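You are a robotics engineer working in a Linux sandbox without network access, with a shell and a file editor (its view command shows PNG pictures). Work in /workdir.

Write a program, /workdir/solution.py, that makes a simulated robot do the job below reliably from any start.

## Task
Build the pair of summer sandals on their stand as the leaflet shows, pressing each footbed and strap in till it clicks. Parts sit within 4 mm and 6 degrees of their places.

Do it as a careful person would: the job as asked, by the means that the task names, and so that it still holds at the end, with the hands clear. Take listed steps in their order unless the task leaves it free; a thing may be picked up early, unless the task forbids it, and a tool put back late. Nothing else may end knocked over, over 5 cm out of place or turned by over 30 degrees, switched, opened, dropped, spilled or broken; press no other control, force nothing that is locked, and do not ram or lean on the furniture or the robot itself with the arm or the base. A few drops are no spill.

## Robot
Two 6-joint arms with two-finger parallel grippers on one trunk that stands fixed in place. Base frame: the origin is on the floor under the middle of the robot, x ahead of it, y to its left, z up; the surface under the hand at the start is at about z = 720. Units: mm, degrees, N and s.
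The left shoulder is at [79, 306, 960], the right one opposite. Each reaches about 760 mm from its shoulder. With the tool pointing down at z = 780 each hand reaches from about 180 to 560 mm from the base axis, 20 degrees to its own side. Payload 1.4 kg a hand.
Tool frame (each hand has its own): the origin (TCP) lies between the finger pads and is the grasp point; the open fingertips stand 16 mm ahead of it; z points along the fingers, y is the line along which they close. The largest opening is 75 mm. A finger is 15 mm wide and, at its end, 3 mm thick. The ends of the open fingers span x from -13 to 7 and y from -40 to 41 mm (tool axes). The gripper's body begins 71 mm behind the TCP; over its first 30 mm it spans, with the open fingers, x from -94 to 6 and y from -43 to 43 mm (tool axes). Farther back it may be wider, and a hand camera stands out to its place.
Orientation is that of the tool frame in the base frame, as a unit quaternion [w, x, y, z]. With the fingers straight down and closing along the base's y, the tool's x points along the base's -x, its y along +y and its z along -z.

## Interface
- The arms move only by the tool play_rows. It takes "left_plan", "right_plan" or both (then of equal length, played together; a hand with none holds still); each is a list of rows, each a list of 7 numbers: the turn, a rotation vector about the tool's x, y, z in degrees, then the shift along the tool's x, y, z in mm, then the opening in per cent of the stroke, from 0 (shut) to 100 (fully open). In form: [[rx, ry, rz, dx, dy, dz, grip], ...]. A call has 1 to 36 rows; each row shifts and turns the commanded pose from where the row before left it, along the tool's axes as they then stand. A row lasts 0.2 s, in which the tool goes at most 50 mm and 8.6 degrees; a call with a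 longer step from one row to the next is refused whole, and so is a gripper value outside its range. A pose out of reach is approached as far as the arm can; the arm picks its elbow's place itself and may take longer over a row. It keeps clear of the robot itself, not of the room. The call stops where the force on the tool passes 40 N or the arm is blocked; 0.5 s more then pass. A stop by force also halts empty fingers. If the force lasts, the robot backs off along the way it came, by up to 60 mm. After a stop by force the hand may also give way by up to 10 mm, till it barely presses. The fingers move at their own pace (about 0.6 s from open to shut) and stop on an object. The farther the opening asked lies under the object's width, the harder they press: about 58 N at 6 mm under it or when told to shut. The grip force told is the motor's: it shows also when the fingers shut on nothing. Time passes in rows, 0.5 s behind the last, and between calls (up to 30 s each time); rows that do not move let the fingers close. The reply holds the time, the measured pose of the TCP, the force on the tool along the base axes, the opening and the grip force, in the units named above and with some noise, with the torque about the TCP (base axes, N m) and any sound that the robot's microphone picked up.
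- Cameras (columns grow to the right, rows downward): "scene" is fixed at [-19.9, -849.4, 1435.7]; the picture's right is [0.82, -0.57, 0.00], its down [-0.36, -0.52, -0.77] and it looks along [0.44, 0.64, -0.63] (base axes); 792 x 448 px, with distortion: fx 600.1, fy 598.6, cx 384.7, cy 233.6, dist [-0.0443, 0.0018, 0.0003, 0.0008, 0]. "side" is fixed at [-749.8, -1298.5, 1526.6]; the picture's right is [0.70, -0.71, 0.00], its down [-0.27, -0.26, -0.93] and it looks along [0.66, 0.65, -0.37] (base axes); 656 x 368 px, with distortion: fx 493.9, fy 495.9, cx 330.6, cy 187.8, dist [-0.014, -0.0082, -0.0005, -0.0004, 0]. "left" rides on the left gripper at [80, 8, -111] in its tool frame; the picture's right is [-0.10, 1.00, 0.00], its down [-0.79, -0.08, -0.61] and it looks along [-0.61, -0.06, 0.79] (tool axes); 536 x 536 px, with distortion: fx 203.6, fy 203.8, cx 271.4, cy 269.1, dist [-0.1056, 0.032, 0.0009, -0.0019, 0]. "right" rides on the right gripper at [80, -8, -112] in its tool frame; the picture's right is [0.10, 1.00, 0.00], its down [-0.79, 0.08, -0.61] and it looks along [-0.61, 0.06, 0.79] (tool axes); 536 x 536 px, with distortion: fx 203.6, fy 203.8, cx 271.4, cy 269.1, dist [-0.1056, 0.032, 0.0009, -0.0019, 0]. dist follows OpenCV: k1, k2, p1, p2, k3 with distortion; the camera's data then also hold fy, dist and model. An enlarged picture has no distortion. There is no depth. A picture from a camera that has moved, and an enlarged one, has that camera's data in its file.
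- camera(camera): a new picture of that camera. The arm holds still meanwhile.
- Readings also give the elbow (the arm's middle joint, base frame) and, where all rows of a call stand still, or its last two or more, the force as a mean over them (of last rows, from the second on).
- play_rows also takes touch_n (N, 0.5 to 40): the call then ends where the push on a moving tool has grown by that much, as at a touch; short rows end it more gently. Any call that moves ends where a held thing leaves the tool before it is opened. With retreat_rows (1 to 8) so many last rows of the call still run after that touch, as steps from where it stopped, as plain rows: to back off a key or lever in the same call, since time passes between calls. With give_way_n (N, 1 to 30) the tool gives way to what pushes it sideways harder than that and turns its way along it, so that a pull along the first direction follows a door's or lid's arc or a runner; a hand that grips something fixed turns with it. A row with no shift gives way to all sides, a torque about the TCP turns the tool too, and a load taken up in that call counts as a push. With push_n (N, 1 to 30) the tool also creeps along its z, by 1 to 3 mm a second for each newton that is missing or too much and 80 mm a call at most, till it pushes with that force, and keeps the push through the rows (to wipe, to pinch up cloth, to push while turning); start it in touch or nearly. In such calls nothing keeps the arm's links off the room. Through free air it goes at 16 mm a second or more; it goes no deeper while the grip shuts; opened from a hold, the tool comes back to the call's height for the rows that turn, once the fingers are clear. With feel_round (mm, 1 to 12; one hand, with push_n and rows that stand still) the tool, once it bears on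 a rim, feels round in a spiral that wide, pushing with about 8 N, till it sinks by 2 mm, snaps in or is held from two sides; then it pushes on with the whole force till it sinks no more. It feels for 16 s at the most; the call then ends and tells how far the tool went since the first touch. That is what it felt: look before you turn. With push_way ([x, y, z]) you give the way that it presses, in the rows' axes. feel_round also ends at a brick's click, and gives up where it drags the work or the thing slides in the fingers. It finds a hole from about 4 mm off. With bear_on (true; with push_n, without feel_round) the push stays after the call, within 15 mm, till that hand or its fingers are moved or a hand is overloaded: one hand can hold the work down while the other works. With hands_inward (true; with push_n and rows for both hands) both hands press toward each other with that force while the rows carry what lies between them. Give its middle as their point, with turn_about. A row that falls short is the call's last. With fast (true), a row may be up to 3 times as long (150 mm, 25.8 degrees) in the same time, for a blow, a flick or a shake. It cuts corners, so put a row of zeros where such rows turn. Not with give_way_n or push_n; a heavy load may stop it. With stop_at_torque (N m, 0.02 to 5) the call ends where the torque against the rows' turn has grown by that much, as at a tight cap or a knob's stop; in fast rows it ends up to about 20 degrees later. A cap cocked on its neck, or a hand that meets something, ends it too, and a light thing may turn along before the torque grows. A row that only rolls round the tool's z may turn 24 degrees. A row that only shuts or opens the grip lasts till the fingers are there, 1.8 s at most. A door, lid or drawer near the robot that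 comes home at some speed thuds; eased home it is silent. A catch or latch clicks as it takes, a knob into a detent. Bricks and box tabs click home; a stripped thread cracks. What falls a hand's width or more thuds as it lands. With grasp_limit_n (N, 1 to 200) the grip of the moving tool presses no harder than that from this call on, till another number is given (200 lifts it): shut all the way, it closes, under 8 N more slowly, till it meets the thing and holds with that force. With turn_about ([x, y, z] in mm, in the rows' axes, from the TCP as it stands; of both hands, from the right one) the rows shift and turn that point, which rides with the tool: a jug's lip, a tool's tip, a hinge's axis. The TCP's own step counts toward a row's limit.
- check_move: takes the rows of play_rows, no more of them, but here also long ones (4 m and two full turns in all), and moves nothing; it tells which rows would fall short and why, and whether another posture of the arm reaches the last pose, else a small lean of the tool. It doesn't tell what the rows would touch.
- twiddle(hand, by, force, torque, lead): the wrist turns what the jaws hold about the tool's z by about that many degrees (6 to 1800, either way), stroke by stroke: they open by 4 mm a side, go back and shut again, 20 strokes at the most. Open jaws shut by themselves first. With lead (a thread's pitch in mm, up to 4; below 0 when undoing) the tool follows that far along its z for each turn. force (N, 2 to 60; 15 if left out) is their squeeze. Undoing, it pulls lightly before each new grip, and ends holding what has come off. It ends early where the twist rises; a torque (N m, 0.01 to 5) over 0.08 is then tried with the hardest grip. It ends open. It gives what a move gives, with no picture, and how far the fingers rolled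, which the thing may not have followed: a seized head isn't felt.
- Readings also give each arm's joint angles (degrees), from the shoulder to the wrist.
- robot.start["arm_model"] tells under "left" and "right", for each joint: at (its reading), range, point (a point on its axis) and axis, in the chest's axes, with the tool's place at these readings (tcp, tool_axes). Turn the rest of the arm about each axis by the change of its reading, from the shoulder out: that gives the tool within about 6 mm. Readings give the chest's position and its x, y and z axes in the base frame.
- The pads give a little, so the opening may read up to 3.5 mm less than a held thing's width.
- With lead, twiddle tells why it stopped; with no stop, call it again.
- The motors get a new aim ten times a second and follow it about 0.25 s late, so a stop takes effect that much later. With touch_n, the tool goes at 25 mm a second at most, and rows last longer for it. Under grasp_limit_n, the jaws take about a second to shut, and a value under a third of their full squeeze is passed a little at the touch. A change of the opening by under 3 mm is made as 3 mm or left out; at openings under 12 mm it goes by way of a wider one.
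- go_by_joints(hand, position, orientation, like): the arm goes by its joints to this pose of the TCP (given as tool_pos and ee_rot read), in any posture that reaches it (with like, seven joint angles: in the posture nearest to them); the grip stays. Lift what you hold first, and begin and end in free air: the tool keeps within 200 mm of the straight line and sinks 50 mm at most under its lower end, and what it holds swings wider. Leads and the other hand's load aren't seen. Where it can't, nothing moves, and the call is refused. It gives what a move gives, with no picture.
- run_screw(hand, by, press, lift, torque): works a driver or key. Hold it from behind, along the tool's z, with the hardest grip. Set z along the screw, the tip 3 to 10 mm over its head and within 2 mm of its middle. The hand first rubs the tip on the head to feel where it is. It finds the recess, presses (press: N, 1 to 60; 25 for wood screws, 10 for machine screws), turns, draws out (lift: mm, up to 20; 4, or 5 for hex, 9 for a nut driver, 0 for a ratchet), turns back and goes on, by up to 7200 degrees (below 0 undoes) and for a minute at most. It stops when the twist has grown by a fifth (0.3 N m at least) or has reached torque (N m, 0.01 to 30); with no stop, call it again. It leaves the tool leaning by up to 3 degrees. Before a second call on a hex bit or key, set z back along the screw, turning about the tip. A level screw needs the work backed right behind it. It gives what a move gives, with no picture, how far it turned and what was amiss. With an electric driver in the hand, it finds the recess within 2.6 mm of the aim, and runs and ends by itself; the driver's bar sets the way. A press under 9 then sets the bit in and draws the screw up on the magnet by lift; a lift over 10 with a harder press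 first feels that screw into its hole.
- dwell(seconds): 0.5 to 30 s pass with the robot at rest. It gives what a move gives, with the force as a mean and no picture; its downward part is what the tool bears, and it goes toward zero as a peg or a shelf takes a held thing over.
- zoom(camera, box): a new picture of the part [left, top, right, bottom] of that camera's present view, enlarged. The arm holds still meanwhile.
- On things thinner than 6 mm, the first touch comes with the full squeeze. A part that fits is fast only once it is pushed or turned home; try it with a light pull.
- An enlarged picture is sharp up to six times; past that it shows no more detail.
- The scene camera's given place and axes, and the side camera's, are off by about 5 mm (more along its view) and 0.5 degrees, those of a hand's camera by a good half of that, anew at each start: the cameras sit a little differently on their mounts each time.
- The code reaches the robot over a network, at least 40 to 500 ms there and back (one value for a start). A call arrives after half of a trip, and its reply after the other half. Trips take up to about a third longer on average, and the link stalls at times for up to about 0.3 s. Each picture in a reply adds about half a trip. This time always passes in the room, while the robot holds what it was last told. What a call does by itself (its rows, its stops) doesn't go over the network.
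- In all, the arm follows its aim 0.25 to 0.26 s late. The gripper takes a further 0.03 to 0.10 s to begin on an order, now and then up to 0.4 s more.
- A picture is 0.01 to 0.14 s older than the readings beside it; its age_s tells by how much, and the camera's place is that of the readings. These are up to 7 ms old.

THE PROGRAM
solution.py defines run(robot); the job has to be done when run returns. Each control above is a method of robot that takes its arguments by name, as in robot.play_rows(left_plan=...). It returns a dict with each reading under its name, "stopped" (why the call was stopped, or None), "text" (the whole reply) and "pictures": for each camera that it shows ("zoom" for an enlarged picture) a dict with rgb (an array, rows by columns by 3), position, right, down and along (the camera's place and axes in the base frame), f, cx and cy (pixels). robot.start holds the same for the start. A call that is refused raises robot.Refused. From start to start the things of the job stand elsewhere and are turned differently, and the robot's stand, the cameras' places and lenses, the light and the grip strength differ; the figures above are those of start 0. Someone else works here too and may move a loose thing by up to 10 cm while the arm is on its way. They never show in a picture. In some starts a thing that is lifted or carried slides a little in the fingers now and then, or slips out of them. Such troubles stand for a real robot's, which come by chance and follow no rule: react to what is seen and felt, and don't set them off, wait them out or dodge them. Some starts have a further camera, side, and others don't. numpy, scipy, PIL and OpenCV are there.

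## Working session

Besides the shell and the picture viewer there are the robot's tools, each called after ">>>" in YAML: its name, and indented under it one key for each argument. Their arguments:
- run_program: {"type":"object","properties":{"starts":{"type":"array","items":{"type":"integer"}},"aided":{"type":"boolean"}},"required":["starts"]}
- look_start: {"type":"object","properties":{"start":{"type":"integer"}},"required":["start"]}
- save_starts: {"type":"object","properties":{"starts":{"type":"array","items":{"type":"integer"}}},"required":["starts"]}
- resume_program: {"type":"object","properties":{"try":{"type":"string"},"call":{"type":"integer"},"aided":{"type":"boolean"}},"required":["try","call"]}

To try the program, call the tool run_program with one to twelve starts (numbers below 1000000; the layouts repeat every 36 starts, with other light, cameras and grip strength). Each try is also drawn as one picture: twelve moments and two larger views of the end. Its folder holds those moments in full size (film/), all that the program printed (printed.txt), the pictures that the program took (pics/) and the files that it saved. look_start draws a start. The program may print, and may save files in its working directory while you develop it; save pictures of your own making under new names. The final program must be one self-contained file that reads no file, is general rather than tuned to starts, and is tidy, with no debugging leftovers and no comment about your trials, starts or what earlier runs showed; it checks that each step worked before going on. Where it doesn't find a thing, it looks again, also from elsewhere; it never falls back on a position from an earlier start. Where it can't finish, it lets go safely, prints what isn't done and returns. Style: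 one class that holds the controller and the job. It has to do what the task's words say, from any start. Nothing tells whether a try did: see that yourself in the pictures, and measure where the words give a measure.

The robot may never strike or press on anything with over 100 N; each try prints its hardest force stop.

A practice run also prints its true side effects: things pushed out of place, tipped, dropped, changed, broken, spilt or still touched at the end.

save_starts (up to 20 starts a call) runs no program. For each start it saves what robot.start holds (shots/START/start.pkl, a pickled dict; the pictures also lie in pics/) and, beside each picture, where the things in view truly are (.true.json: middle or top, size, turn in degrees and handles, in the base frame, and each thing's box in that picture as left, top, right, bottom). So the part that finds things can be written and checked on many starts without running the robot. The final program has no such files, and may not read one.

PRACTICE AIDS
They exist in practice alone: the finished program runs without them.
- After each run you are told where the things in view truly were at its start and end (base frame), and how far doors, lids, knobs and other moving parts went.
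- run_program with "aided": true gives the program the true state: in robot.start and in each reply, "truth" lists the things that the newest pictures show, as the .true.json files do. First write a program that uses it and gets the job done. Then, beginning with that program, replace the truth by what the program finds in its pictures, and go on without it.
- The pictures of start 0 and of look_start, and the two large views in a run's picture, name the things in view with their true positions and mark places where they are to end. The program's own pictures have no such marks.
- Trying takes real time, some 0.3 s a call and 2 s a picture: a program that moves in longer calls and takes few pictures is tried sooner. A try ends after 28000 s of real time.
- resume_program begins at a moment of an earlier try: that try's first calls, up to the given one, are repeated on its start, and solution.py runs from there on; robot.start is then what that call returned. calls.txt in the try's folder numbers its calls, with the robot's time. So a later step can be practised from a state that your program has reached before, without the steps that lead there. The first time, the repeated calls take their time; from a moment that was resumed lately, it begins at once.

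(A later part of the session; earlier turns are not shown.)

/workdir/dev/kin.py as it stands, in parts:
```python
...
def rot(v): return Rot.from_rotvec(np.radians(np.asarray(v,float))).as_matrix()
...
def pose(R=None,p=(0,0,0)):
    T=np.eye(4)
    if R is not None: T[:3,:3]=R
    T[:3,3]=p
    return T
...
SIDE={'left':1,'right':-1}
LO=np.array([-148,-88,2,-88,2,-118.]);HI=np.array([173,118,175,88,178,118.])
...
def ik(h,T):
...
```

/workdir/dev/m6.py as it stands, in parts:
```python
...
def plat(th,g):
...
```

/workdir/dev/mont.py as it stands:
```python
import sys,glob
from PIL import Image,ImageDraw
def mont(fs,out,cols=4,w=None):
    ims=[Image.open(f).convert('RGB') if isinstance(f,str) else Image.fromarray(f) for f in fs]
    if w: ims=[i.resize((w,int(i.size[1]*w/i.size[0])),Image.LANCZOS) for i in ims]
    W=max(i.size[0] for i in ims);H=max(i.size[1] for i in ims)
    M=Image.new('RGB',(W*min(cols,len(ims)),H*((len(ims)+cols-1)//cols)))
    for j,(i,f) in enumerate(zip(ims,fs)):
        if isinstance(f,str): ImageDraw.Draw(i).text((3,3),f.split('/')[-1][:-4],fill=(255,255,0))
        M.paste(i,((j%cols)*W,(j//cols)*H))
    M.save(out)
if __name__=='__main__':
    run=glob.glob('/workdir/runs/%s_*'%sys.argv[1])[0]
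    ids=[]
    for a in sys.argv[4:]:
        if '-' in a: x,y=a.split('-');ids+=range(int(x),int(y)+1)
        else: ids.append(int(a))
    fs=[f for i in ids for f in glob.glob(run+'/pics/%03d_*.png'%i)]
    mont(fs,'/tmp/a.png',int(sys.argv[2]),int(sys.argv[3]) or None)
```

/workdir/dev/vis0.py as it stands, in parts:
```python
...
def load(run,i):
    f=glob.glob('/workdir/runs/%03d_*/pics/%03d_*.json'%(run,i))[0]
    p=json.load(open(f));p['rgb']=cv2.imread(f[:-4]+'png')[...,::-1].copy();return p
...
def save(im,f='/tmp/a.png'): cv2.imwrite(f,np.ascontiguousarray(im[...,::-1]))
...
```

>>> run_program:
  starts: [0,2,3,9,12,13]
  aided: true

```text
start 0: the program ran to its end; ended at 72 s after 43 calls; force stops 0; side effects: none; picture: runs/009_start0/film.png
truly, at the start (base frame, mm): sandal stand middle [443.0, -98.0, 740.0], turned -91.0 degrees; left cork platform middle [476.0, 112.0, 741.0], turned -91.0 degrees; right cork platform middle [470.0, -309.0, 741.0], turned -91.0 degrees; left footbed middle [469.0, -436.0, 735.0], turned -91.0 degrees; red toe strap middle [507.0, -540.0, 740.0], turned -1.0 degrees; white middle strap middle [369.0, 314.0, 739.0], turned -6.0 degrees; blue instep strap middle [300.0, -351.0, 773.0], turned -91.0 degrees; right footbed middle [478.0, 238.0, 735.0], turned -91.0 degrees; red toe strap middle [489.0, 319.0, 755.0], turned -1.0 degrees; white middle strap middle [298.0, -478.0, 763.0], turned -91.0 degrees; blue instep strap middle [307.0, 158.0, 773.0], turned -91.0 degrees; floral shorts middle [409.0, 469.0, 754.0], its own corners (two of the hem, then the upper outer ends) [[399.0, 423.0, 721.0], [528.0, 432.0, 721.0], [528.0, 536.0, 725.0], [379.0, 562.0, 722.0]], the middle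 of its top edge [485.0, 489.0, 721.0], 18% lying open; teal felt board middle [438.0, -98.0, 728.0], turned -91.0 degrees
truly, at the end (base frame, mm): sandal stand middle [443.0, -98.0, 740.0], turned -91.0 degrees; left cork platform middle [476.0, 112.0, 741.0], turned -91.0 degrees; right cork platform middle [470.0, -309.0, 741.0], turned -91.0 degrees; left footbed middle [469.0, -436.0, 735.0], turned -91.0 degrees; red toe strap middle [507.0, -540.0, 740.0], turned -1.0 degrees; white middle strap middle [369.0, 314.0, 739.0], turned -6.0 degrees; blue instep strap middle [300.0, -351.0, 773.0], turned -91.0 degrees; right footbed middle [478.0, 238.0, 735.0], turned -91.0 degrees; red toe strap middle [489.0, 319.0, 755.0], turned -1.0 degrees; white middle strap middle [298.0, -478.0, 763.0], turned -91.0 degrees; blue instep strap middle [307.0, 158.0, 773.0], turned -91.0 degrees; teal felt board middle [438.0, -98.0, 728.0], turned -91.0 degrees; leaflet middle [737.0, -87.0, 853.0], turned -90.0 degrees; floral shorts middle [409.0, 469.0, 754.0], its own corners (two of the hem, then the upper outer ends) [[399.0, 423.0, 721.0], [528.0, 432.0, 721.0], [528.0, 536.0, 725.0], [379.0, 562.0, 722.0]], the middle of its top edge [485.0, 489.0, 721.0], 18% lying open
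(array([ 23.2 , -12.86, 153.7 , -29.43,  45.16, -15.46]), np.float64(339.0803938239418))
(array([ 23.2 , -12.86, 153.7 , -29.43,  45.16, -15.46]), np.float64(339.0803938239418))
(array([ 23.2 , -12.86, 153.7 , -29.43,  45.16, -15.46]), np.float64(339.0803938239418))
(array([ 23.2 , -12.86, 153.7 , -29.43,  45.16, -15.46]), np.float64(339.0803938239418))
(array([ 23.2 , -12.86, 153.7 , -29.43,  45.16, -15.46]), np.float64(339.0803938239418))

start 2: the program ran to its end; ended at 39 s after 26 calls; force stops 0; side effects: none; picture: runs/009_start2/film.png
truly, at the start (base frame, mm): sandal stand middle [400.0, -84.0, 740.0], turned -90.0 degrees; left cork platform middle [429.0, 127.0, 741.0], turned -90.0 degrees; right cork platform middle [430.0, -294.0, 741.0], turned -90.0 degrees; left footbed middle [431.0, -421.0, 735.0], turned -90.0 degrees; red toe strap middle [366.0, -504.0, 739.0], turned -155.0 degrees; white middle strap middle [258.0, 298.0, 763.0], turned -90.0 degrees; blue instep strap middle [261.0, -339.0, 773.0], turned -90.0 degrees; right footbed middle [428.0, 253.0, 735.0], turned -90.0 degrees; red toe strap middle [438.0, 334.0, 755.0], turned 0.0 degrees; white middle strap middle [513.0, -606.0, 730.0], turned 23.0 degrees; blue instep strap middle [259.0, 171.0, 773.0], turned -90.0 degrees; floral shorts middle [359.0, 469.0, 754.0], its own corners (two of the hem, then the upper outer ends) [[349.0, 423.0, 721.0], [478.0, 432.0, 721.0], [477.0, 536.0, 725.0], [329.0, 562.0, 722.0]], the middle of its top edge [435.0, 489.0, 721.0], 18% lying open; teal felt board middle [395.0, -84.0, 728.0], turned -90.0 degrees
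truly, at the end (base frame, mm): sandal stand middle [400.0, -84.0, 740.0], turned -90.0 degrees; left cork platform middle [429.0, 127.0, 741.0], turned -90.0 degrees; right cork platform middle [430.0, -294.0, 741.0], turned -90.0 degrees; left footbed middle [431.0, -421.0, 735.0], turned -90.0 degrees; red toe strap middle [366.0, -504.0, 739.0], turned -155.0 degrees; white middle strap middle [258.0, 298.0, 763.0], turned -90.0 degrees; blue instep strap middle [261.0, -339.0, 773.0], turned -90.0 degrees; right footbed middle [428.0, 253.0, 735.0], turned -90.0 degrees; red toe strap middle [438.0, 334.0, 755.0], turned 0.0 degrees; white middle strap middle [513.0, -606.0, 730.0], turned 23.0 degrees; blue instep strap middle [259.0, 171.0, 773.0], turned -90.0 degrees; floral shorts middle [359.0, 469.0, 754.0], its own corners (two of the hem, then the upper outer ends) [[349.0, 423.0, 721.0], [478.0, 432.0, 721.0], [477.0, 536.0, 725.0], [329.0, 562.0, 722.0]], the middle of its top edge [435.0, 489.0, 721.0], 18% lying open

start 3: the program ran to its end; ended at 36 s after 26 calls; force stops 0; side effects: none; picture: runs/009_start3/film.png
truly, at the start (base frame, mm): sandal stand middle [510.0, 0.0, 740.0], turned -90.0 degrees; left cork platform middle [540.0, 210.0, 741.0], turned -90.0 degrees; right cork platform middle [540.0, -211.0, 741.0], turned -90.0 degrees; left footbed middle [540.0, -337.0, 735.0], turned -90.0 degrees; red toe strap middle [595.0, -486.0, 733.0], turned 50.0 degrees; white middle strap middle [344.0, 425.0, 735.0], turned -143.0 degrees; blue instep strap middle [370.0, -255.0, 773.0], turned -90.0 degrees; right footbed middle [540.0, 337.0, 735.0], turned -90.0 degrees; red toe strap middle [608.0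, 409.0, 739.0], turned -178.0 degrees; white middle strap middle [458.0, -441.0, 736.0], turned 72.0 degrees; blue instep strap middle [370.0, 255.0, 773.0], turned -90.0 degrees; floral shorts middle [459.0, 569.0, 754.0], its own corners (two of the hem, then the upper outer ends) [[449.0, 523.0, 721.0], [578.0, 532.0, 721.0], [578.0, 636.0, 725.0], [429.0, 662.0, 722.0]], the middle of its top edge [535.0, 589.0, 721.0], 18% lying open
truly, at the end (base frame, mm): sandal stand middle [510.0, 0.0, 740.0], turned -90.0 degrees; left cork platform middle [540.0, 210.0, 741.0], turned -90.0 degrees; right cork platform middle [540.0, -211.0, 741.0], turned -90.0 degrees; left footbed middle [540.0, -337.0, 735.0], turned -90.0 degrees; red toe strap middle [595.0, -486.0, 733.0], turned 50.0 degrees; white middle strap middle [344.0, 425.0, 735.0], turned -143.0 degrees; blue instep strap middle [370.0, -255.0, 773.0], turned -90.0 degrees; right footbed middle [540.0, 337.0, 735.0], turned -90.0 degrees; red toe strap middle [608.0, 409.0, 739.0], turned -178.0 degrees; white middle strap middle [458.0, -441.0, 736.0], turned 72.0 degrees; blue instep strap middle [370.0, 255.0, 773.0], turned -90.0 degrees; floral shorts middle [459.0, 569.0, 754.0], its own corners (two of the hem, then the upper outer ends) [[449.0, 523.0, 721.0], [578.0, 532.0, 721.0], [578.0, 636.0, 725.0], [429.0, 662.0, 722.0]], the middle of its top edge [535.0, 589.0, 721.0], 18% lying open

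start 9: the program ran to its end; ended at 30 s after 26 calls; force stops 0; side effects: none; picture: runs/009_start9/film.png
truly, at the start (base frame, mm): sandal stand middle [351.0, -109.0, 740.0], turned -90.0 degrees; left cork platform middle [379.0, 102.0, 741.0], turned -90.0 degrees; right cork platform middle [382.0, -319.0, 741.0], turned -90.0 degrees; left footbed middle [383.0, -446.0, 735.0], turned -90.0 degrees; red toe strap middle [208.0, -504.0, 737.0], turned -11.0 degrees; white middle strap middle [208.0, 272.0, 763.0], turned -90.0 degrees; blue instep strap middle [212.0, -365.0, 773.0], turned -90.0 degrees; right footbed middle [379.0, 228.0, 735.0], turned -90.0 degrees; red toe strap middle [277.0, 330.0, 738.0], turned -165.0 degrees; white middle strap middle [413.0, -603.0, 733.0], turned 48.0 degrees; blue instep strap middle [209.0, 145.0, 773.0], turned -90.0 degrees; teal felt board middle [346.0, -109.0, 728.0], turned -90.0 degrees; leaflet middle [660.0, -165.0, 853.0], turned -92.0 degrees
truly, at the end (base frame, mm): sandal stand middle [351.0, -109.0, 740.0], turned -90.0 degrees; left cork platform middle [379.0, 102.0, 741.0], turned -90.0 degrees; right cork platform middle [382.0, -319.0, 741.0], turned -90.0 degrees; left footbed middle [383.0, -446.0, 735.0], turned -90.0 degrees; red toe strap middle [208.0, -504.0, 737.0], turned -11.0 degrees; white middle strap middle [208.0, 272.0, 763.0], turned -90.0 degrees; blue instep strap middle [212.0, -365.0, 773.0], turned -90.0 degrees; right footbed middle [379.0, 228.0, 735.0], turned -90.0 degrees; red toe strap middle [277.0, 330.0, 738.0], turned -165.0 degrees; white middle strap middle [413.0, -603.0, 733.0], turned 48.0 degrees; blue instep strap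 middle [209.0, 145.0, 773.0], turned -90.0 degrees; floral shorts middle [309.0, 469.0, 754.0], its own corners (two of the hem, then the upper outer ends) [[299.0, 423.0, 721.0], [428.0, 432.0, 721.0], [427.0, 536.0, 725.0], [279.0, 562.0, 722.0]], the middle of its top edge [385.0, 489.0, 721.0], 18% lying open

start 12: the program ran to its end; ended at 33 s after 26 calls; force stops 0; side effects: none; picture: runs/009_start12/film.png
truly, at the start (base frame, mm): sandal stand middle [408.0, -92.0, 740.0], turned -92.0 degrees; left cork platform middle [444.0, 117.0, 741.0], turned -92.0 degrees; right cork platform middle [432.0, -303.0, 741.0], turned -92.0 degrees; left footbed middle [429.0, -430.0, 735.0], turned -92.0 degrees; red toe strap middle [438.0, -578.0, 735.0], turned -84.0 degrees; white middle strap middle [260.0, 277.0, 737.0], turned 160.0 degrees; blue instep strap middle [261.0, -343.0, 773.0], turned -92.0 degrees; right footbed middle [448.0, 244.0, 735.0], turned -92.0 degrees; red toe strap middle [460.0, 325.0, 755.0], turned -2.0 degrees; white middle strap middle [232.0, -571.0, 730.0], turned -39.0 degrees; blue instep strap middle [276.0, 167.0, 773.0], turned -92.0 degrees; floral shorts middle [359.0, 469.0, 754.0], its own corners (two of the hem, then the upper outer ends) [[349.0, 423.0, 721.0], [478.0, 432.0, 721.0], [477.0, 536.0, 725.0], [329.0, 562.0, 722.0]], the middle of its top edge [435.0, 489.0, 721.0], 18% lying open; teal felt board middle [403.0, -92.0, 728.0], turned -92.0 degrees
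truly, at the end (base frame, mm): sandal stand middle [408.0, -92.0, 740.0], turned -92.0 degrees; left cork platform middle [444.0, 117.0, 741.0], turned -92.0 degrees; right cork platform middle [432.0, -303.0, 741.0], turned -92.0 degrees; left footbed middle [429.0, -430.0, 735.0], turned -92.0 degrees; red toe strap middle [438.0, -578.0, 735.0], turned -84.0 degrees; white middle strap middle [260.0, 277.0, 737.0], turned 160.0 degrees; blue instep strap middle [261.0, -343.0, 773.0], turned -92.0 degrees; right footbed middle [448.0, 244.0, 735.0], turned -92.0 degrees; red toe strap middle [460.0, 325.0, 755.0], turned -2.0 degrees; white middle strap middle [232.0, -571.0, 730.0], turned -39.0 degrees; blue instep strap middle [276.0, 167.0, 773.0], turned -92.0 degrees; floral shorts middle [359.0, 469.0, 754.0], its own corners (two of the hem, then the upper outer ends) [[349.0, 423.0, 721.0], [478.0, 432.0, 721.0], [477.0, 536.0, 725.0], [329.0, 562.0, 722.0]], the middle of its top edge [435.0, 489.0, 721.0], 18% lying open

start 13: the program ran to its end; ended at 33 s after 26 calls; force stops 0; side effects: none; picture: runs/009_start13/film.png
truly, at the start (base frame, mm): sandal stand middle [497.0, -71.0, 740.0], turned -91.0 degrees; left cork platform middle [532.0, 139.0, 741.0], turned -91.0 degrees; right cork platform middle [522.0, -282.0, 741.0], turned -91.0 degrees; left footbed middle [519.0, -408.0, 735.0], turned -91.0 degrees; red toe strap middle [536.0, -529.0, 735.0], turned -85.0 degrees; white middle strap middle [314.0, 311.0, 733.0], turned -41.0 degrees; blue instep strap middle [351.0, -322.0, 773.0], turned -91.0 degrees; right footbed middle [535.0, 265.0, 735.0], turned -91.0 degrees; red toe strap middle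 [598.0, 362.0, 740.0], turned -153.0 degrees; white middle strap middle [334.0, -527.0, 730.0], turned -29.0 degrees; blue instep strap middle [363.0, 188.0, 773.0], turned -91.0 degrees; teal felt board middle [492.0, -71.0, 728.0], turned -91.0 degrees
truly, at the end (base frame, mm): sandal stand middle [497.0, -71.0, 740.0], turned -91.0 degrees; left cork platform middle [532.0, 139.0, 741.0], turned -91.0 degrees; right cork platform middle [522.0, -282.0, 741.0], turned -91.0 degrees; left footbed middle [519.0, -408.0, 735.0], turned -91.0 degrees; red toe strap middle [536.0, -529.0, 735.0], turned -85.0 degrees; white middle strap middle [314.0, 311.0, 733.0], turned -41.0 degrees; blue instep strap middle [351.0, -322.0, 773.0], turned -91.0 degrees; right footbed middle [535.0, 265.0, 735.0], turned -91.0 degrees; red toe strap middle [598.0, 362.0, 740.0], turned -153.0 degrees; white middle strap middle [334.0, -527.0, 730.0], turned -29.0 degrees; blue instep strap middle [363.0, 188.0, 773.0], turned -91.0 degrees; floral shorts middle [459.0, 519.0, 754.0], its own corners (two of the hem, then the upper outer ends) [[449.0, 473.0, 721.0], [578.0, 482.0, 721.0], [578.0, 586.0, 725.0], [429.0, 612.0, 722.0]], the middle of its top edge [535.0, 539.0, 721.0], 18% lying open
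```

```bash
cd /workdir; python3 - <<'E'
import sys,pickle;sys.path.insert(0,'dev')
from vis0 import *
from mont import mont
log,mount,TR=pickle.load(open('runs/009_start0/log.pkl','rb'))
g=lambda x:((x/255.)**.6*255).astype(np.uint8)
a=[g(e['pic']['rgb']) for e in log if e['tag']=='other']
b=[g(e['pic']['rgb']) for e in log if e['tag']=='tip' and e['cam']=='right']
print([e['r'][e['cam']+'_opening'] for e in log])
mont(a+b,'/tmp/a.png',4,380)
E
```

```text
[75.0, 75.0, 75.0, 49.0, 23.0, 0.0, 0.0, 75.0, 75.0, 75.0, 49.0, 23.0, 0.0, 0.0, 74.6, 74.6, 74.6, 74.6, 74.6]
```

View /tmp/a.png

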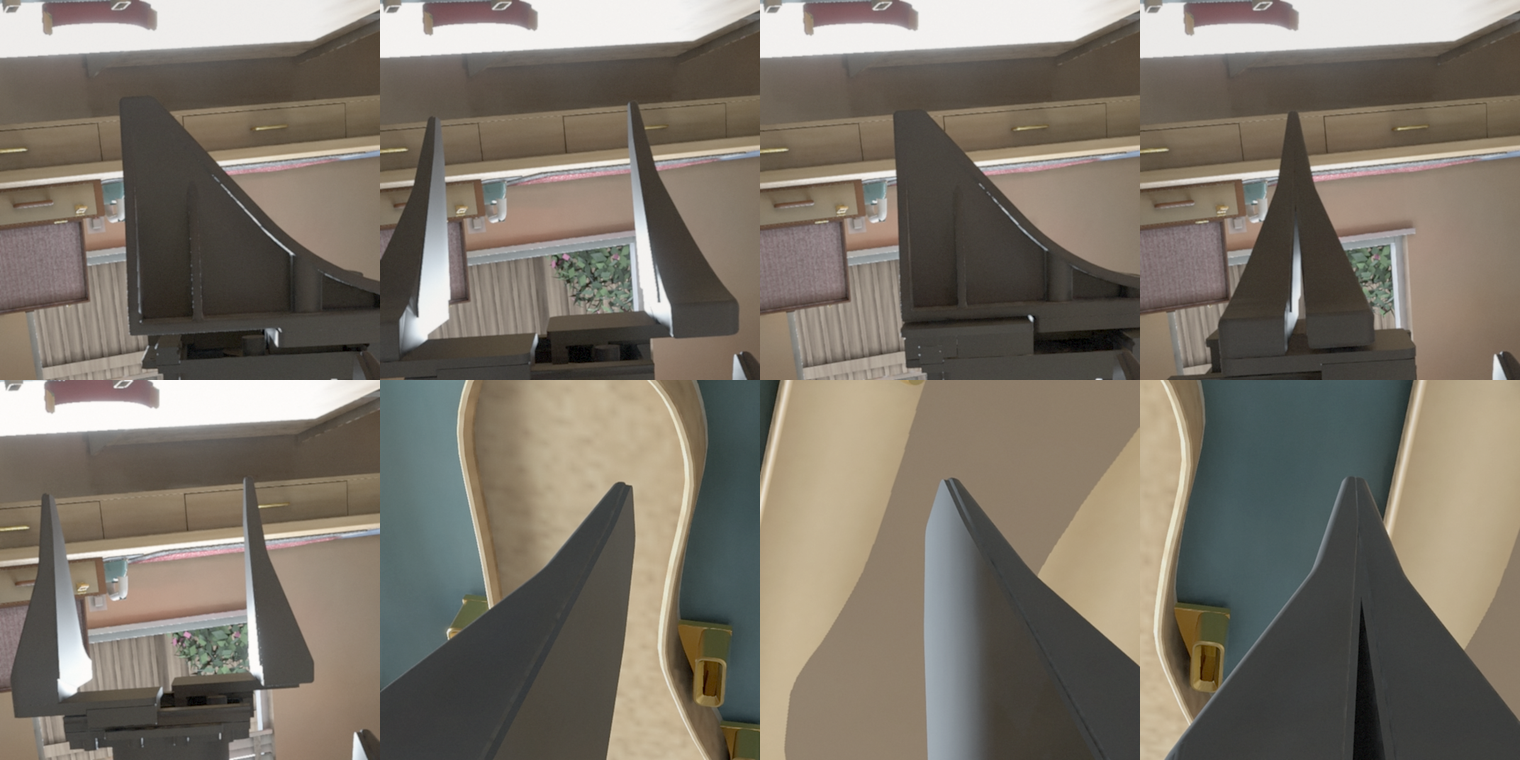

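```bash
cd /workdir
cat tab.py | head -20; cat > dev/r1.py <<'E'
from kin import *
import json,glob
def things(n):
    o=[]
    for f in glob.glob(f'/workdir/shots/{n}/pics/*.true.json'):
        for t in json.load(open(f))['things']:
            if not any(u['name']==t['name'] and u['centre']==t['centre'] for u in o): o.append(t)
    return o
def ok(h,T):
    q,m=ik(h,T);return np.minimum(np.minimum(q-LO,HI-q).min(-1),m)
if __name__=='__main__':
  L=[]
  for n in range(36):
    st=[t for t in things(n) if t['name']=='sandal stand'][0];L.append((st['centre'][0],n,st))
  for _,n,st in sorted(L,key=lambda x:x[:2]):
    S=pose(rot([0,0,st['yaw']]),[*st['centre'][:2],741]);out=''
    for y,H in((81,34.5),(39,51),(-7,70)):
        for s in(-1,1):
            A=S@pose(None,[s*(65-3),y,21+H+12]);r=[]
            for h in SIDE:
                E=[(abs(l),A@pose(rot([0,l,0])@rot([0,0,f])@np.diag([1.,-1,-1]))) for l in range(-50,51,5) for f in(0,180)]
                e=[l for l,T in E if ok(h,T)>6]
                P=[A@pose(rot([0,0,f])@rot([-t,0,0])@rot([-90,0,0])@rot([0,0,k+d])@rot([0,-w,0])) for f in(0,180) for t in(0,) for k in(0,180) for d in(0,) for w in(0,10,20,30,38)]
                p=max(ok(h,T) for T in P)
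                r.append((min(e) if e else 99,p))
            e=min(x[0] for x in r);p=max(x[1] for x in r)
            out+='  %s/%3d'%('--' if e==99 else '%2d'%e,p)
        out+=' |'
    print('%2d'%n,st['centre'][:2],st['yaw'],out)
E
cd dev; python3 r1.py
```

```text
import json,glob,numpy as np,sys
def things(s):
    th={}
    for f in sorted(glob.glob(f'shots/{s}/pics/*.true.json')):
        for t in json.load(open(f))['things']:
            th[(t['name'],tuple(t['centre']))]=t
    return [th[k] for k in sorted(th)]
if __name__=='__main__':
  for s in range(36):
    T=things(s)
    st=[t for t in T if t['name']=='sandal stand'][0]
    out=[]
    for t in T:
        n=''.join(w[0] for w in t['name'].split())
        if n in('fs','tfb','l'): 
            if n=='l': out.append('leaflet(%d,%d,y%d)'%(t['centre'][0],t['centre'][1],t['yaw']))
            continue
        out.append('%s(%d,%d,y%d%s)'%(n,t['centre'][0],t['centre'][1],t['yaw'],',t%d'%t['tilt'] if t['tilt'] else ''))
    print(s,' '.join(out))
 9 [351.0, -109.0] -90.0    0/  6   0/ 26 |   0/  4   0/ 23 |   0/  2   0/ 21 |
34 [360.0, -100.0] -90.0    0/  5   0/ 25 |   0/  3   0/ 22 |   0/  1   0/ 20 |
20 [380.0, -121.0] -91.0    0/ 11   0/ 27 |   0/  8   0/ 27 |   0/  6   0/ 24 |
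17 [387.0, -98.0] -91.0    0/  8   0/ 27 |   0/  5   0/ 23 |   0/  2   0/ 20 |
19 [397.0, -68.0] -89.0   10/  4   0/ 25 |   0/  1   0/ 20 |   0/ -1   0/ 16 |
 2 [400.0, -84.0] -90.0    5/  7   0/ 26 |   0/  4   0/ 22 |   0/  1   0/ 19 |
18 [401.0, -2.0] -89.0    0/ 14   0/ 16 |   0/ 10   0/ 12 |   0/  8   0/ 10 |
 4 [406.0, -12.0] -90.0    0/ 13   0/ 18 |   0/  9   0/ 14 |   0/  7   0/ 11 |
12 [408.0, -92.0] -92.0    5/  9   0/ 27 |   0/  5   0/ 23 |   0/  2   0/ 20 |
28 [410.0, -50.0] -90.0   10/  7   0/ 27 |   0/  3   0/ 22 |   0/  0   0/ 19 |
30 [410.0, 0.0] -90.0    0/ 16   0/ 16 |   0/ 12   0/ 12 |   0/  9   0/  9 |
14 [415.0, -90.0] -91.0   10/ 10   0/ 27 |   0/  6   0/ 24 |   0/  3   0/ 21 |
24 [427.0, -25.0] -88.0   10/ 12   0/ 24 |   0/  8   0/ 20 |   0/  5   0/ 17 |
22 [428.0, -101.0] 89.0    0/ 16   0/ -2 |   0/ 20   0/  1 |   0/ 25   0/  8 |
 0 [443.0, -98.0] -91.0   20/ 15   0/ 27 |   5/ 11   0/ 27 |   0/  7   0/ 25 |
23 [457.0, -78.0] -89.0   20/ 14   0/ 27 |  15/ 10   0/ 27 |   0/  6   0/ 24 |
16 [460.0, -52.0] -90.0   30/ 13   0/ 27 |  15/  9   0/ 27 |   5/  5   0/ 24 |
21 [460.0, -100.0] -90.0   10/ 18   0/ 27 |  10/ 13   0/ 27 |   0/ 10   0/ 27 |
25 [460.0, 0.0] -90.0    0/ 23   0/ 23 |   5/ 18   5/ 18 |   0/ 14   0/ 14 |
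32 [461.0, -111.0] -90.0    5/ 21   0/ 28 |   5/ 16   0/ 27 |   0/ 12   0/ 27 |
 1 [466.0, -57.0] -89.0   35/ 13   0/ 27 |  20/  8   0/ 27 |   5/  4   0/ 23 |
15 [466.0, -53.0] -92.0   20/ 15   0/ 27 |  20/ 10   0/ 27 |   5/  7   0/ 23 |
 6 [467.0, -36.0] -90.0   15/ 17   0/ 27 |  15/ 12   0/ 26 |   0/  8   0/ 22 |
26 [468.0, -118.0] -89.0    5/ 23   0/ 28 |   5/ 18   0/ 27 |   0/ 14   0/ 27 |
29 [472.0, -96.0] -88.0   15/ 20   0/ 27 |  10/ 15   0/ 27 |   0/ 11   0/ 27 |
10 [495.0, -15.0] -90.0   25/ 26  20/ 27 |  10/ 20   0/ 26 |   5/ 15   0/ 21 |
 5 [497.0, 23.0] 180.0   20/ 27   0/ 10 |  30/ 23   0/  8 |  25/ 25   0/ 11 |
13 [497.0, -71.0] -91.0   35/ 19  10/ 28 |  30/ 13   0/ 27 |  15/  9   0/ 27 |
35 [500.0, -47.0] -89.0   35/ 20  25/ 27 |  30/ 14   0/ 27 |  15/ 10   0/ 27 |
 7 [504.0, 2.0] -91.0   40/ 27  30/ 27 |   5/ 25   5/ 23 |   5/ 20   5/ 18 |
 3 [510.0, 0.0] -90.0   40/ 27  40/ 27 |   5/ 25   5/ 25 |  10/ 20  10/ 20 |
27 [510.0, 0.0] -90.0   40/ 27  40/ 27 |   5/ 25   5/ 25 |  10/ 20  10/ 20 |
11 [521.0, -94.0] -87.0   --/ 27  --/ 27 |  20/ 22   0/ 28 |   5/ 17   0/ 27 |
31 [523.0, -8.0] -92.0   --/ 27  45/ 27 |  20/ 27  10/ 27 |   0/ 22  10/ 21 |
33 [526.0, -94.0] -88.0   --/ 27  --/ 27 |  25/ 23   0/ 28 |  10/ 17   0/ 27 |
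 8 [548.0, -51.0] -91.0   --/ 27  --/ 28 |  50/ 23  25/ 28 |  20/ 17   0/ 27 |
```

```bash
cd /workdir
python3 - <<'E'
import numpy as np,pickle
np.set_printoptions(precision=1,suppress=True,linewidth=200)
V=np.load('dev/Vprint2.npy');print(V[:20].T);print(V[:19:-1].T)
th,_=pickle.load(open('dev/plat.pkl','rb'));print(th[:40])
log,mount,TR=pickle.load(open('runs/009_start2/log.pkl','rb'))
e=log[0];print(e['r']);print({k:v for k,v in e['pic'].items() if k!='rgb'});print(mount)
E
python3 tab.py | grep -E '^(1|4|5|8|11|22|28|30|31|33) '
```

```text
[[  11.2   20.2   24.9   29.4   31.    30.2   29.7   29.7   30.6   33.5   36.9   40.4   41.    38.9   36.    29.4   22.1    9.7   -0.3   -5.6]
 [-117.1 -111.1 -105.4  -94.8  -83.   -60.   -40.   -24.   -11.9    5.2   20.1   33.1   42.    59.9   77.8   89.3   99.1  109.6  115.3  117.3]]
[[  -7.9  -18.1  -23.   -27.5  -29.6  -26.   -23.1  -21.9  -23.6  -29.1  -35.1  -40.6  -43.   -45.1  -47.7  -45.4  -42.   -35.2  -26.8  -21.9]
 [-117.7 -111.5 -105.7  -95.1  -83.   -59.9  -39.9  -24.   -12.1    4.8   19.8   32.8   41.9   59.9   78.    89.9   99.8  109.8  115.7  117.3]]
[ 0.1  0.   0.  -0.1 -0.  -0.1  0.1  0.1  0.  -0.   0.1  0.1 -0.  -0.   0.   0.1  0.1 -0.1  0.1 -0.1 -0.1  0.1  0.   0.   0.1  0.   0.1  0.1 -0.  -0.  -0.  -0.  -0.1 -0.  -0.  -0.1 -0.1 -0.  -0.
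  0.1]
{'stopped': None, 't': 5.7, 'left_tool_pos': [308.8, 66.4, 831.9], 'left_ee_rot': [0.0, 0.002, 1.0, -0.002], 'left_ft_force': [0.3, -0.2, -0.3], 'left_mean force': [0.11, -0.08, 0.2], 'left_moment': [-0.04, 0.01, 0.0], 'left_opening': 75.1, 'left_grasp_force': 0.0, 'left_joint angles': [38.5, 29.7, 0.0, 101.8, 48.4, 89.8, 38.3], 'left_elbow': [178.1, 206.0, 1188.9], 'right_tool_pos': [279.7, -278.4, 1001.8], 'right_ee_rot': [-0.001, 0.002, 1.0, 0.001], 'right_ft_force': [0.4, 0.0, -1.0], 'right_mean force': [0.41, 0.18, 0.25], 'right_moment': [0.03, -0.01, 0.03], 'right_opening': 75.1, 'right_grasp_force': 0.0, 'right_joint angles': [4.6, -1.4, 0.0, 101.1, 80.5, 89.9, 4.8], 'right_elbow': [72.8, -299.0, 1224.0], "left joints allow a turn about the tool's z of": [160.0, -80.0], 'chest position': [0.1, -0.0, 959.9], 'chest axes': [[1.0, 0.0, 0.0], [0.0, 1.0, 0.0], [0.0, 0.0, 1.0]], 'truth': [{'name': 'sandal stand', 'centre': [400.0, -84.0, 740.0], 'size': [262.0, 262.0, 23.0], 'yaw': -90.0, 'tilt': 0, 'foot_top_z': [729.0, 752.0]}, {'name': 'left cork platform', 'centre': [429.0, 127.0, 741.0], 'size': [111.0, 235.0, 24.0], 'yaw': -90.0, 'tilt': 0, 'foot_top_z': [729.0, 753.0]}, {'name': 'right cork platform', 'centre': [430.0, -294.0, 741.0], 'size': [111.0, 235.0, 24.0], 'yaw': -90.0, 'tilt': 0, 'foot_top_z': [729.0, 753.0]}, {'name': 'left footbed', 'centre': [431.0, -421.0, 735.0], 'size': [80.0, 227.0, 12.0], 'yaw': -90.0, 'tilt': 0, 'foot_top_z': [729.0, 741.0]}, {'name': 'red toe strap', 'centre': [366.0, -504.0, 739.0], 'size': [96.0, 20.0, 52.0], 'yaw': -155.0, 'tilt': 90, 'foot_top_z': [729.0, 749.0]}, {'name': 'white middle strap', 'centre': [258.0, 298.0, 763.0], 'size': [100.0, 20.0, 68.0], 'yaw': -90.0, 'tilt': 0, 'foot_top_z': [729.0, 797.0]}, {'name':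 'blue instep strap', 'centre': [261.0, -339.0, 773.0], 'size': [79.0, 20.0, 88.0], 'yaw': -90.0, 'tilt': 0, 'foot_top_z': [729.0, 817.0]}, {'name': 'right footbed', 'centre': [428.0, 253.0, 735.0], 'size': [80.0, 227.0, 12.0], 'yaw': -90.0, 'tilt': 0, 'foot_top_z': [729.0, 741.0]}, {'name': 'red toe strap', 'centre': [438.0, 334.0, 755.0], 'size': [96.0, 20.0, 52.0], 'yaw': 0.0, 'tilt': 0, 'foot_top_z': [729.0, 780.0]}, {'name': 'white middle strap', 'centre': [513.0, -606.0, 730.0], 'size': [100.0, 20.0, 68.0], 'yaw': 23.0, 'tilt': 90, 'foot_top_z': [720.0, 740.0]}, {'name': 'blue instep strap', 'centre': [259.0, 171.0, 773.0], 'size': [79.0, 20.0, 88.0], 'yaw': -90.0, 'tilt': 0, 'foot_top_z': [729.0, 817.0]}, {'name': 'teal felt board', 'centre': [395.0, -84.0, 728.0], 'size': [880.0, 330.0, 17.0], 'yaw': -90.0, 'tilt': 0, 'foot_top_z': [720.0, 737.0]}, {'name': 'floral shorts', 'centre': [359.0, 469.0, 754.0], 'corners': [[508.0, 431.0, 722.0], [483.0, 550.0, 723.0], [254.0, 524.0, 721.0], [285.0, 376.0, 754.0]], 'top_z': 835.0, 'own_corners': [[349.0, 423.0, 721.0], [478.0, 432.0, 721.0], [477.0, 536.0, 725.0], [329.0, 562.0, 722.0]], 'lies_open': 0.18, 'neck': [435.0, 489.0, 721.0]}, {'name': 'leaflet', 'centre': [694.0, -150.0, 853.0], 'size': [420.0, 193.0, 265.0], 'yaw': -92.0, 'tilt': 0, 'foot_top_z': [720.0, 985.0]}]}
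{'position': array([229.6,  75.1, 941.5]), 'right': array([ 0.1,  1. , -0. ]), 'down': array([ 0.8, -0.1,  0.6]), 'along': array([ 0.6, -0.1, -0.8]), 'f': 576.8, 'cx': 277.2, 'cy': 189.2, 'age_s': 0.033}
{'left': array([[  -0.1,   -0.8,   -0.6,   79.1],
       [   1. ,   -0.1,   -0.1,    7.9],
       [  -0. ,   -0.6,    0.8, -109.7],
       [   0. ,    0. ,    0. ,    1. ]]), 'right': array([[   0.1,   -0.8,   -0.6,   80. ],
       [   1. ,    0.1,    0.1,   -7.2],
       [   0. ,   -0.6,    0.8, -110.5],
       [   0. ,    0. ,    0. ,    1. ]])}
1 bis(322,195,y-89) bis(331,-315,y-89) lcp(492,154,y-89) lf(603,-527,y-4,t4) rts(436,-528,y104,t86) rts(538,365,y15,t90) rcp(500,-267,y-89) rf(490,280,y-89) ss(466,-57,y-89) wms(306,-484,y-73,t95) wms(307,320,y-131,t89)
4 bis(266,-267,y-90) bis(266,243,y-90) leaflet(702,50,y-93) lcp(436,199,y-90) lf(463,-416,y-5) rts(337,-431,y-16,t90) rts(376,414,y-167,t90) rcp(436,-222,y-90) rf(435,325,y-90) ss(406,-12,y-90) wms(242,376,y-178,t81) wms(256,-476,y-121,t86)
5 bis(311,-239,y-90) bis(311,271,y-90) lcp(481,227,y-90) lf(481,-321,y-90) rts(260,287,y90,t70) rts(429,-409,y-151,t90) rcp(481,-194,y-90) rf(480,353,y-90) ss(497,23,y180) wms(304,-409,y-12,t94) wms(307,368,y18,t90)
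8 bis(403,-303,y-91) bis(412,207,y-91) lcp(581,159,y-91) lf(576,-415,y88) rts(545,359,y-9,t90) rts(626,-528,y-25,t96) rcp(574,-262,y-91) rf(551,271,y-90) ss(548,-51,y-91) wms(378,364,y-121,t94) wms(409,-514,y108,t86)
11 bis(369,154,y-87) bis(393,-356,y-87) lcp(541,118,y-87) lf(567,-429,y-87) rts(541,325,y3) rts(627,-587,y-109,t90) rcp(561,-303,y-87) rf(534,244,y-87) ss(521,-94,y-87) wms(333,0,y-77,t99) wms(545,-583,y152,t90)
22 bis(322,153,y-89) bis(328,-357,y-89) lcp(493,110,y-89) lf(498,-437,y-89) rts(501,318,y1) rts(578,-526,y17,t90) rcp(497,-310,y-89) rf(491,237,y-89) ss(428,-101,y89) wms(365,313,y35,t90) wms(416,-562,y159,t81)
28 bis(270,-305,y-90) bis(270,205,y-90) lcp(475,154,y91) lf(440,-387,y-90) rts(350,389,y-159,t104) rts(411,-509,y-31,t98) rcp(440,-261,y-90) rf(440,287,y-90) ss(410,-50,y-90) wms(306,-494,y7,t105) wms(504,366,y-21,t90)
30 bis(270,-255,y-90) bis(270,255,y-90) leaflet(703,-86,y-91) lcp(485,205,y88) lf(440,-337,y-90) rts(216,408,y-62,t101) rts(350,-495,y-148,t90) rcp(440,-211,y-90) rf(440,337,y-90) ss(410,0,y-90) wms(338,420,y40,t91) wms(524,-470,y75,t91)
31 bis(375,-258,y-92) bis(391,251,y-92) lcp(559,201,y-92) lf(542,-346,y-92) rts(576,408,y-2) rts(612,-447,y-62,t83) rcp(546,-219,y-92) rf(564,328,y-92) ss(523,-8,y-92) wms(359,-478,y165,t80) wms(390,410,y150,t85)
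33 bis(378,156,y-88) bis(395,-354,y-88) lcp(549,117,y-88) lf(567,-430,y-88) rts(552,325,y2) rts(647,-553,y-23,t98) rcp(563,-304,y-88) rf(545,244,y-88) ss(526,-94,y-88) wms(344,292,y156,t81) wms(415,-539,y-27,t99)
```

```bash
cd /workdir/dev; python3 - <<'E'
from vis0 import *
ims=[]
for i,c,z in((27,[475,-586],740),(23,[339,-599],740)):
    p=load(7,i);ims.append(p['rgb'])
save(np.hstack(ims))
E
```

```text
(no output)
```

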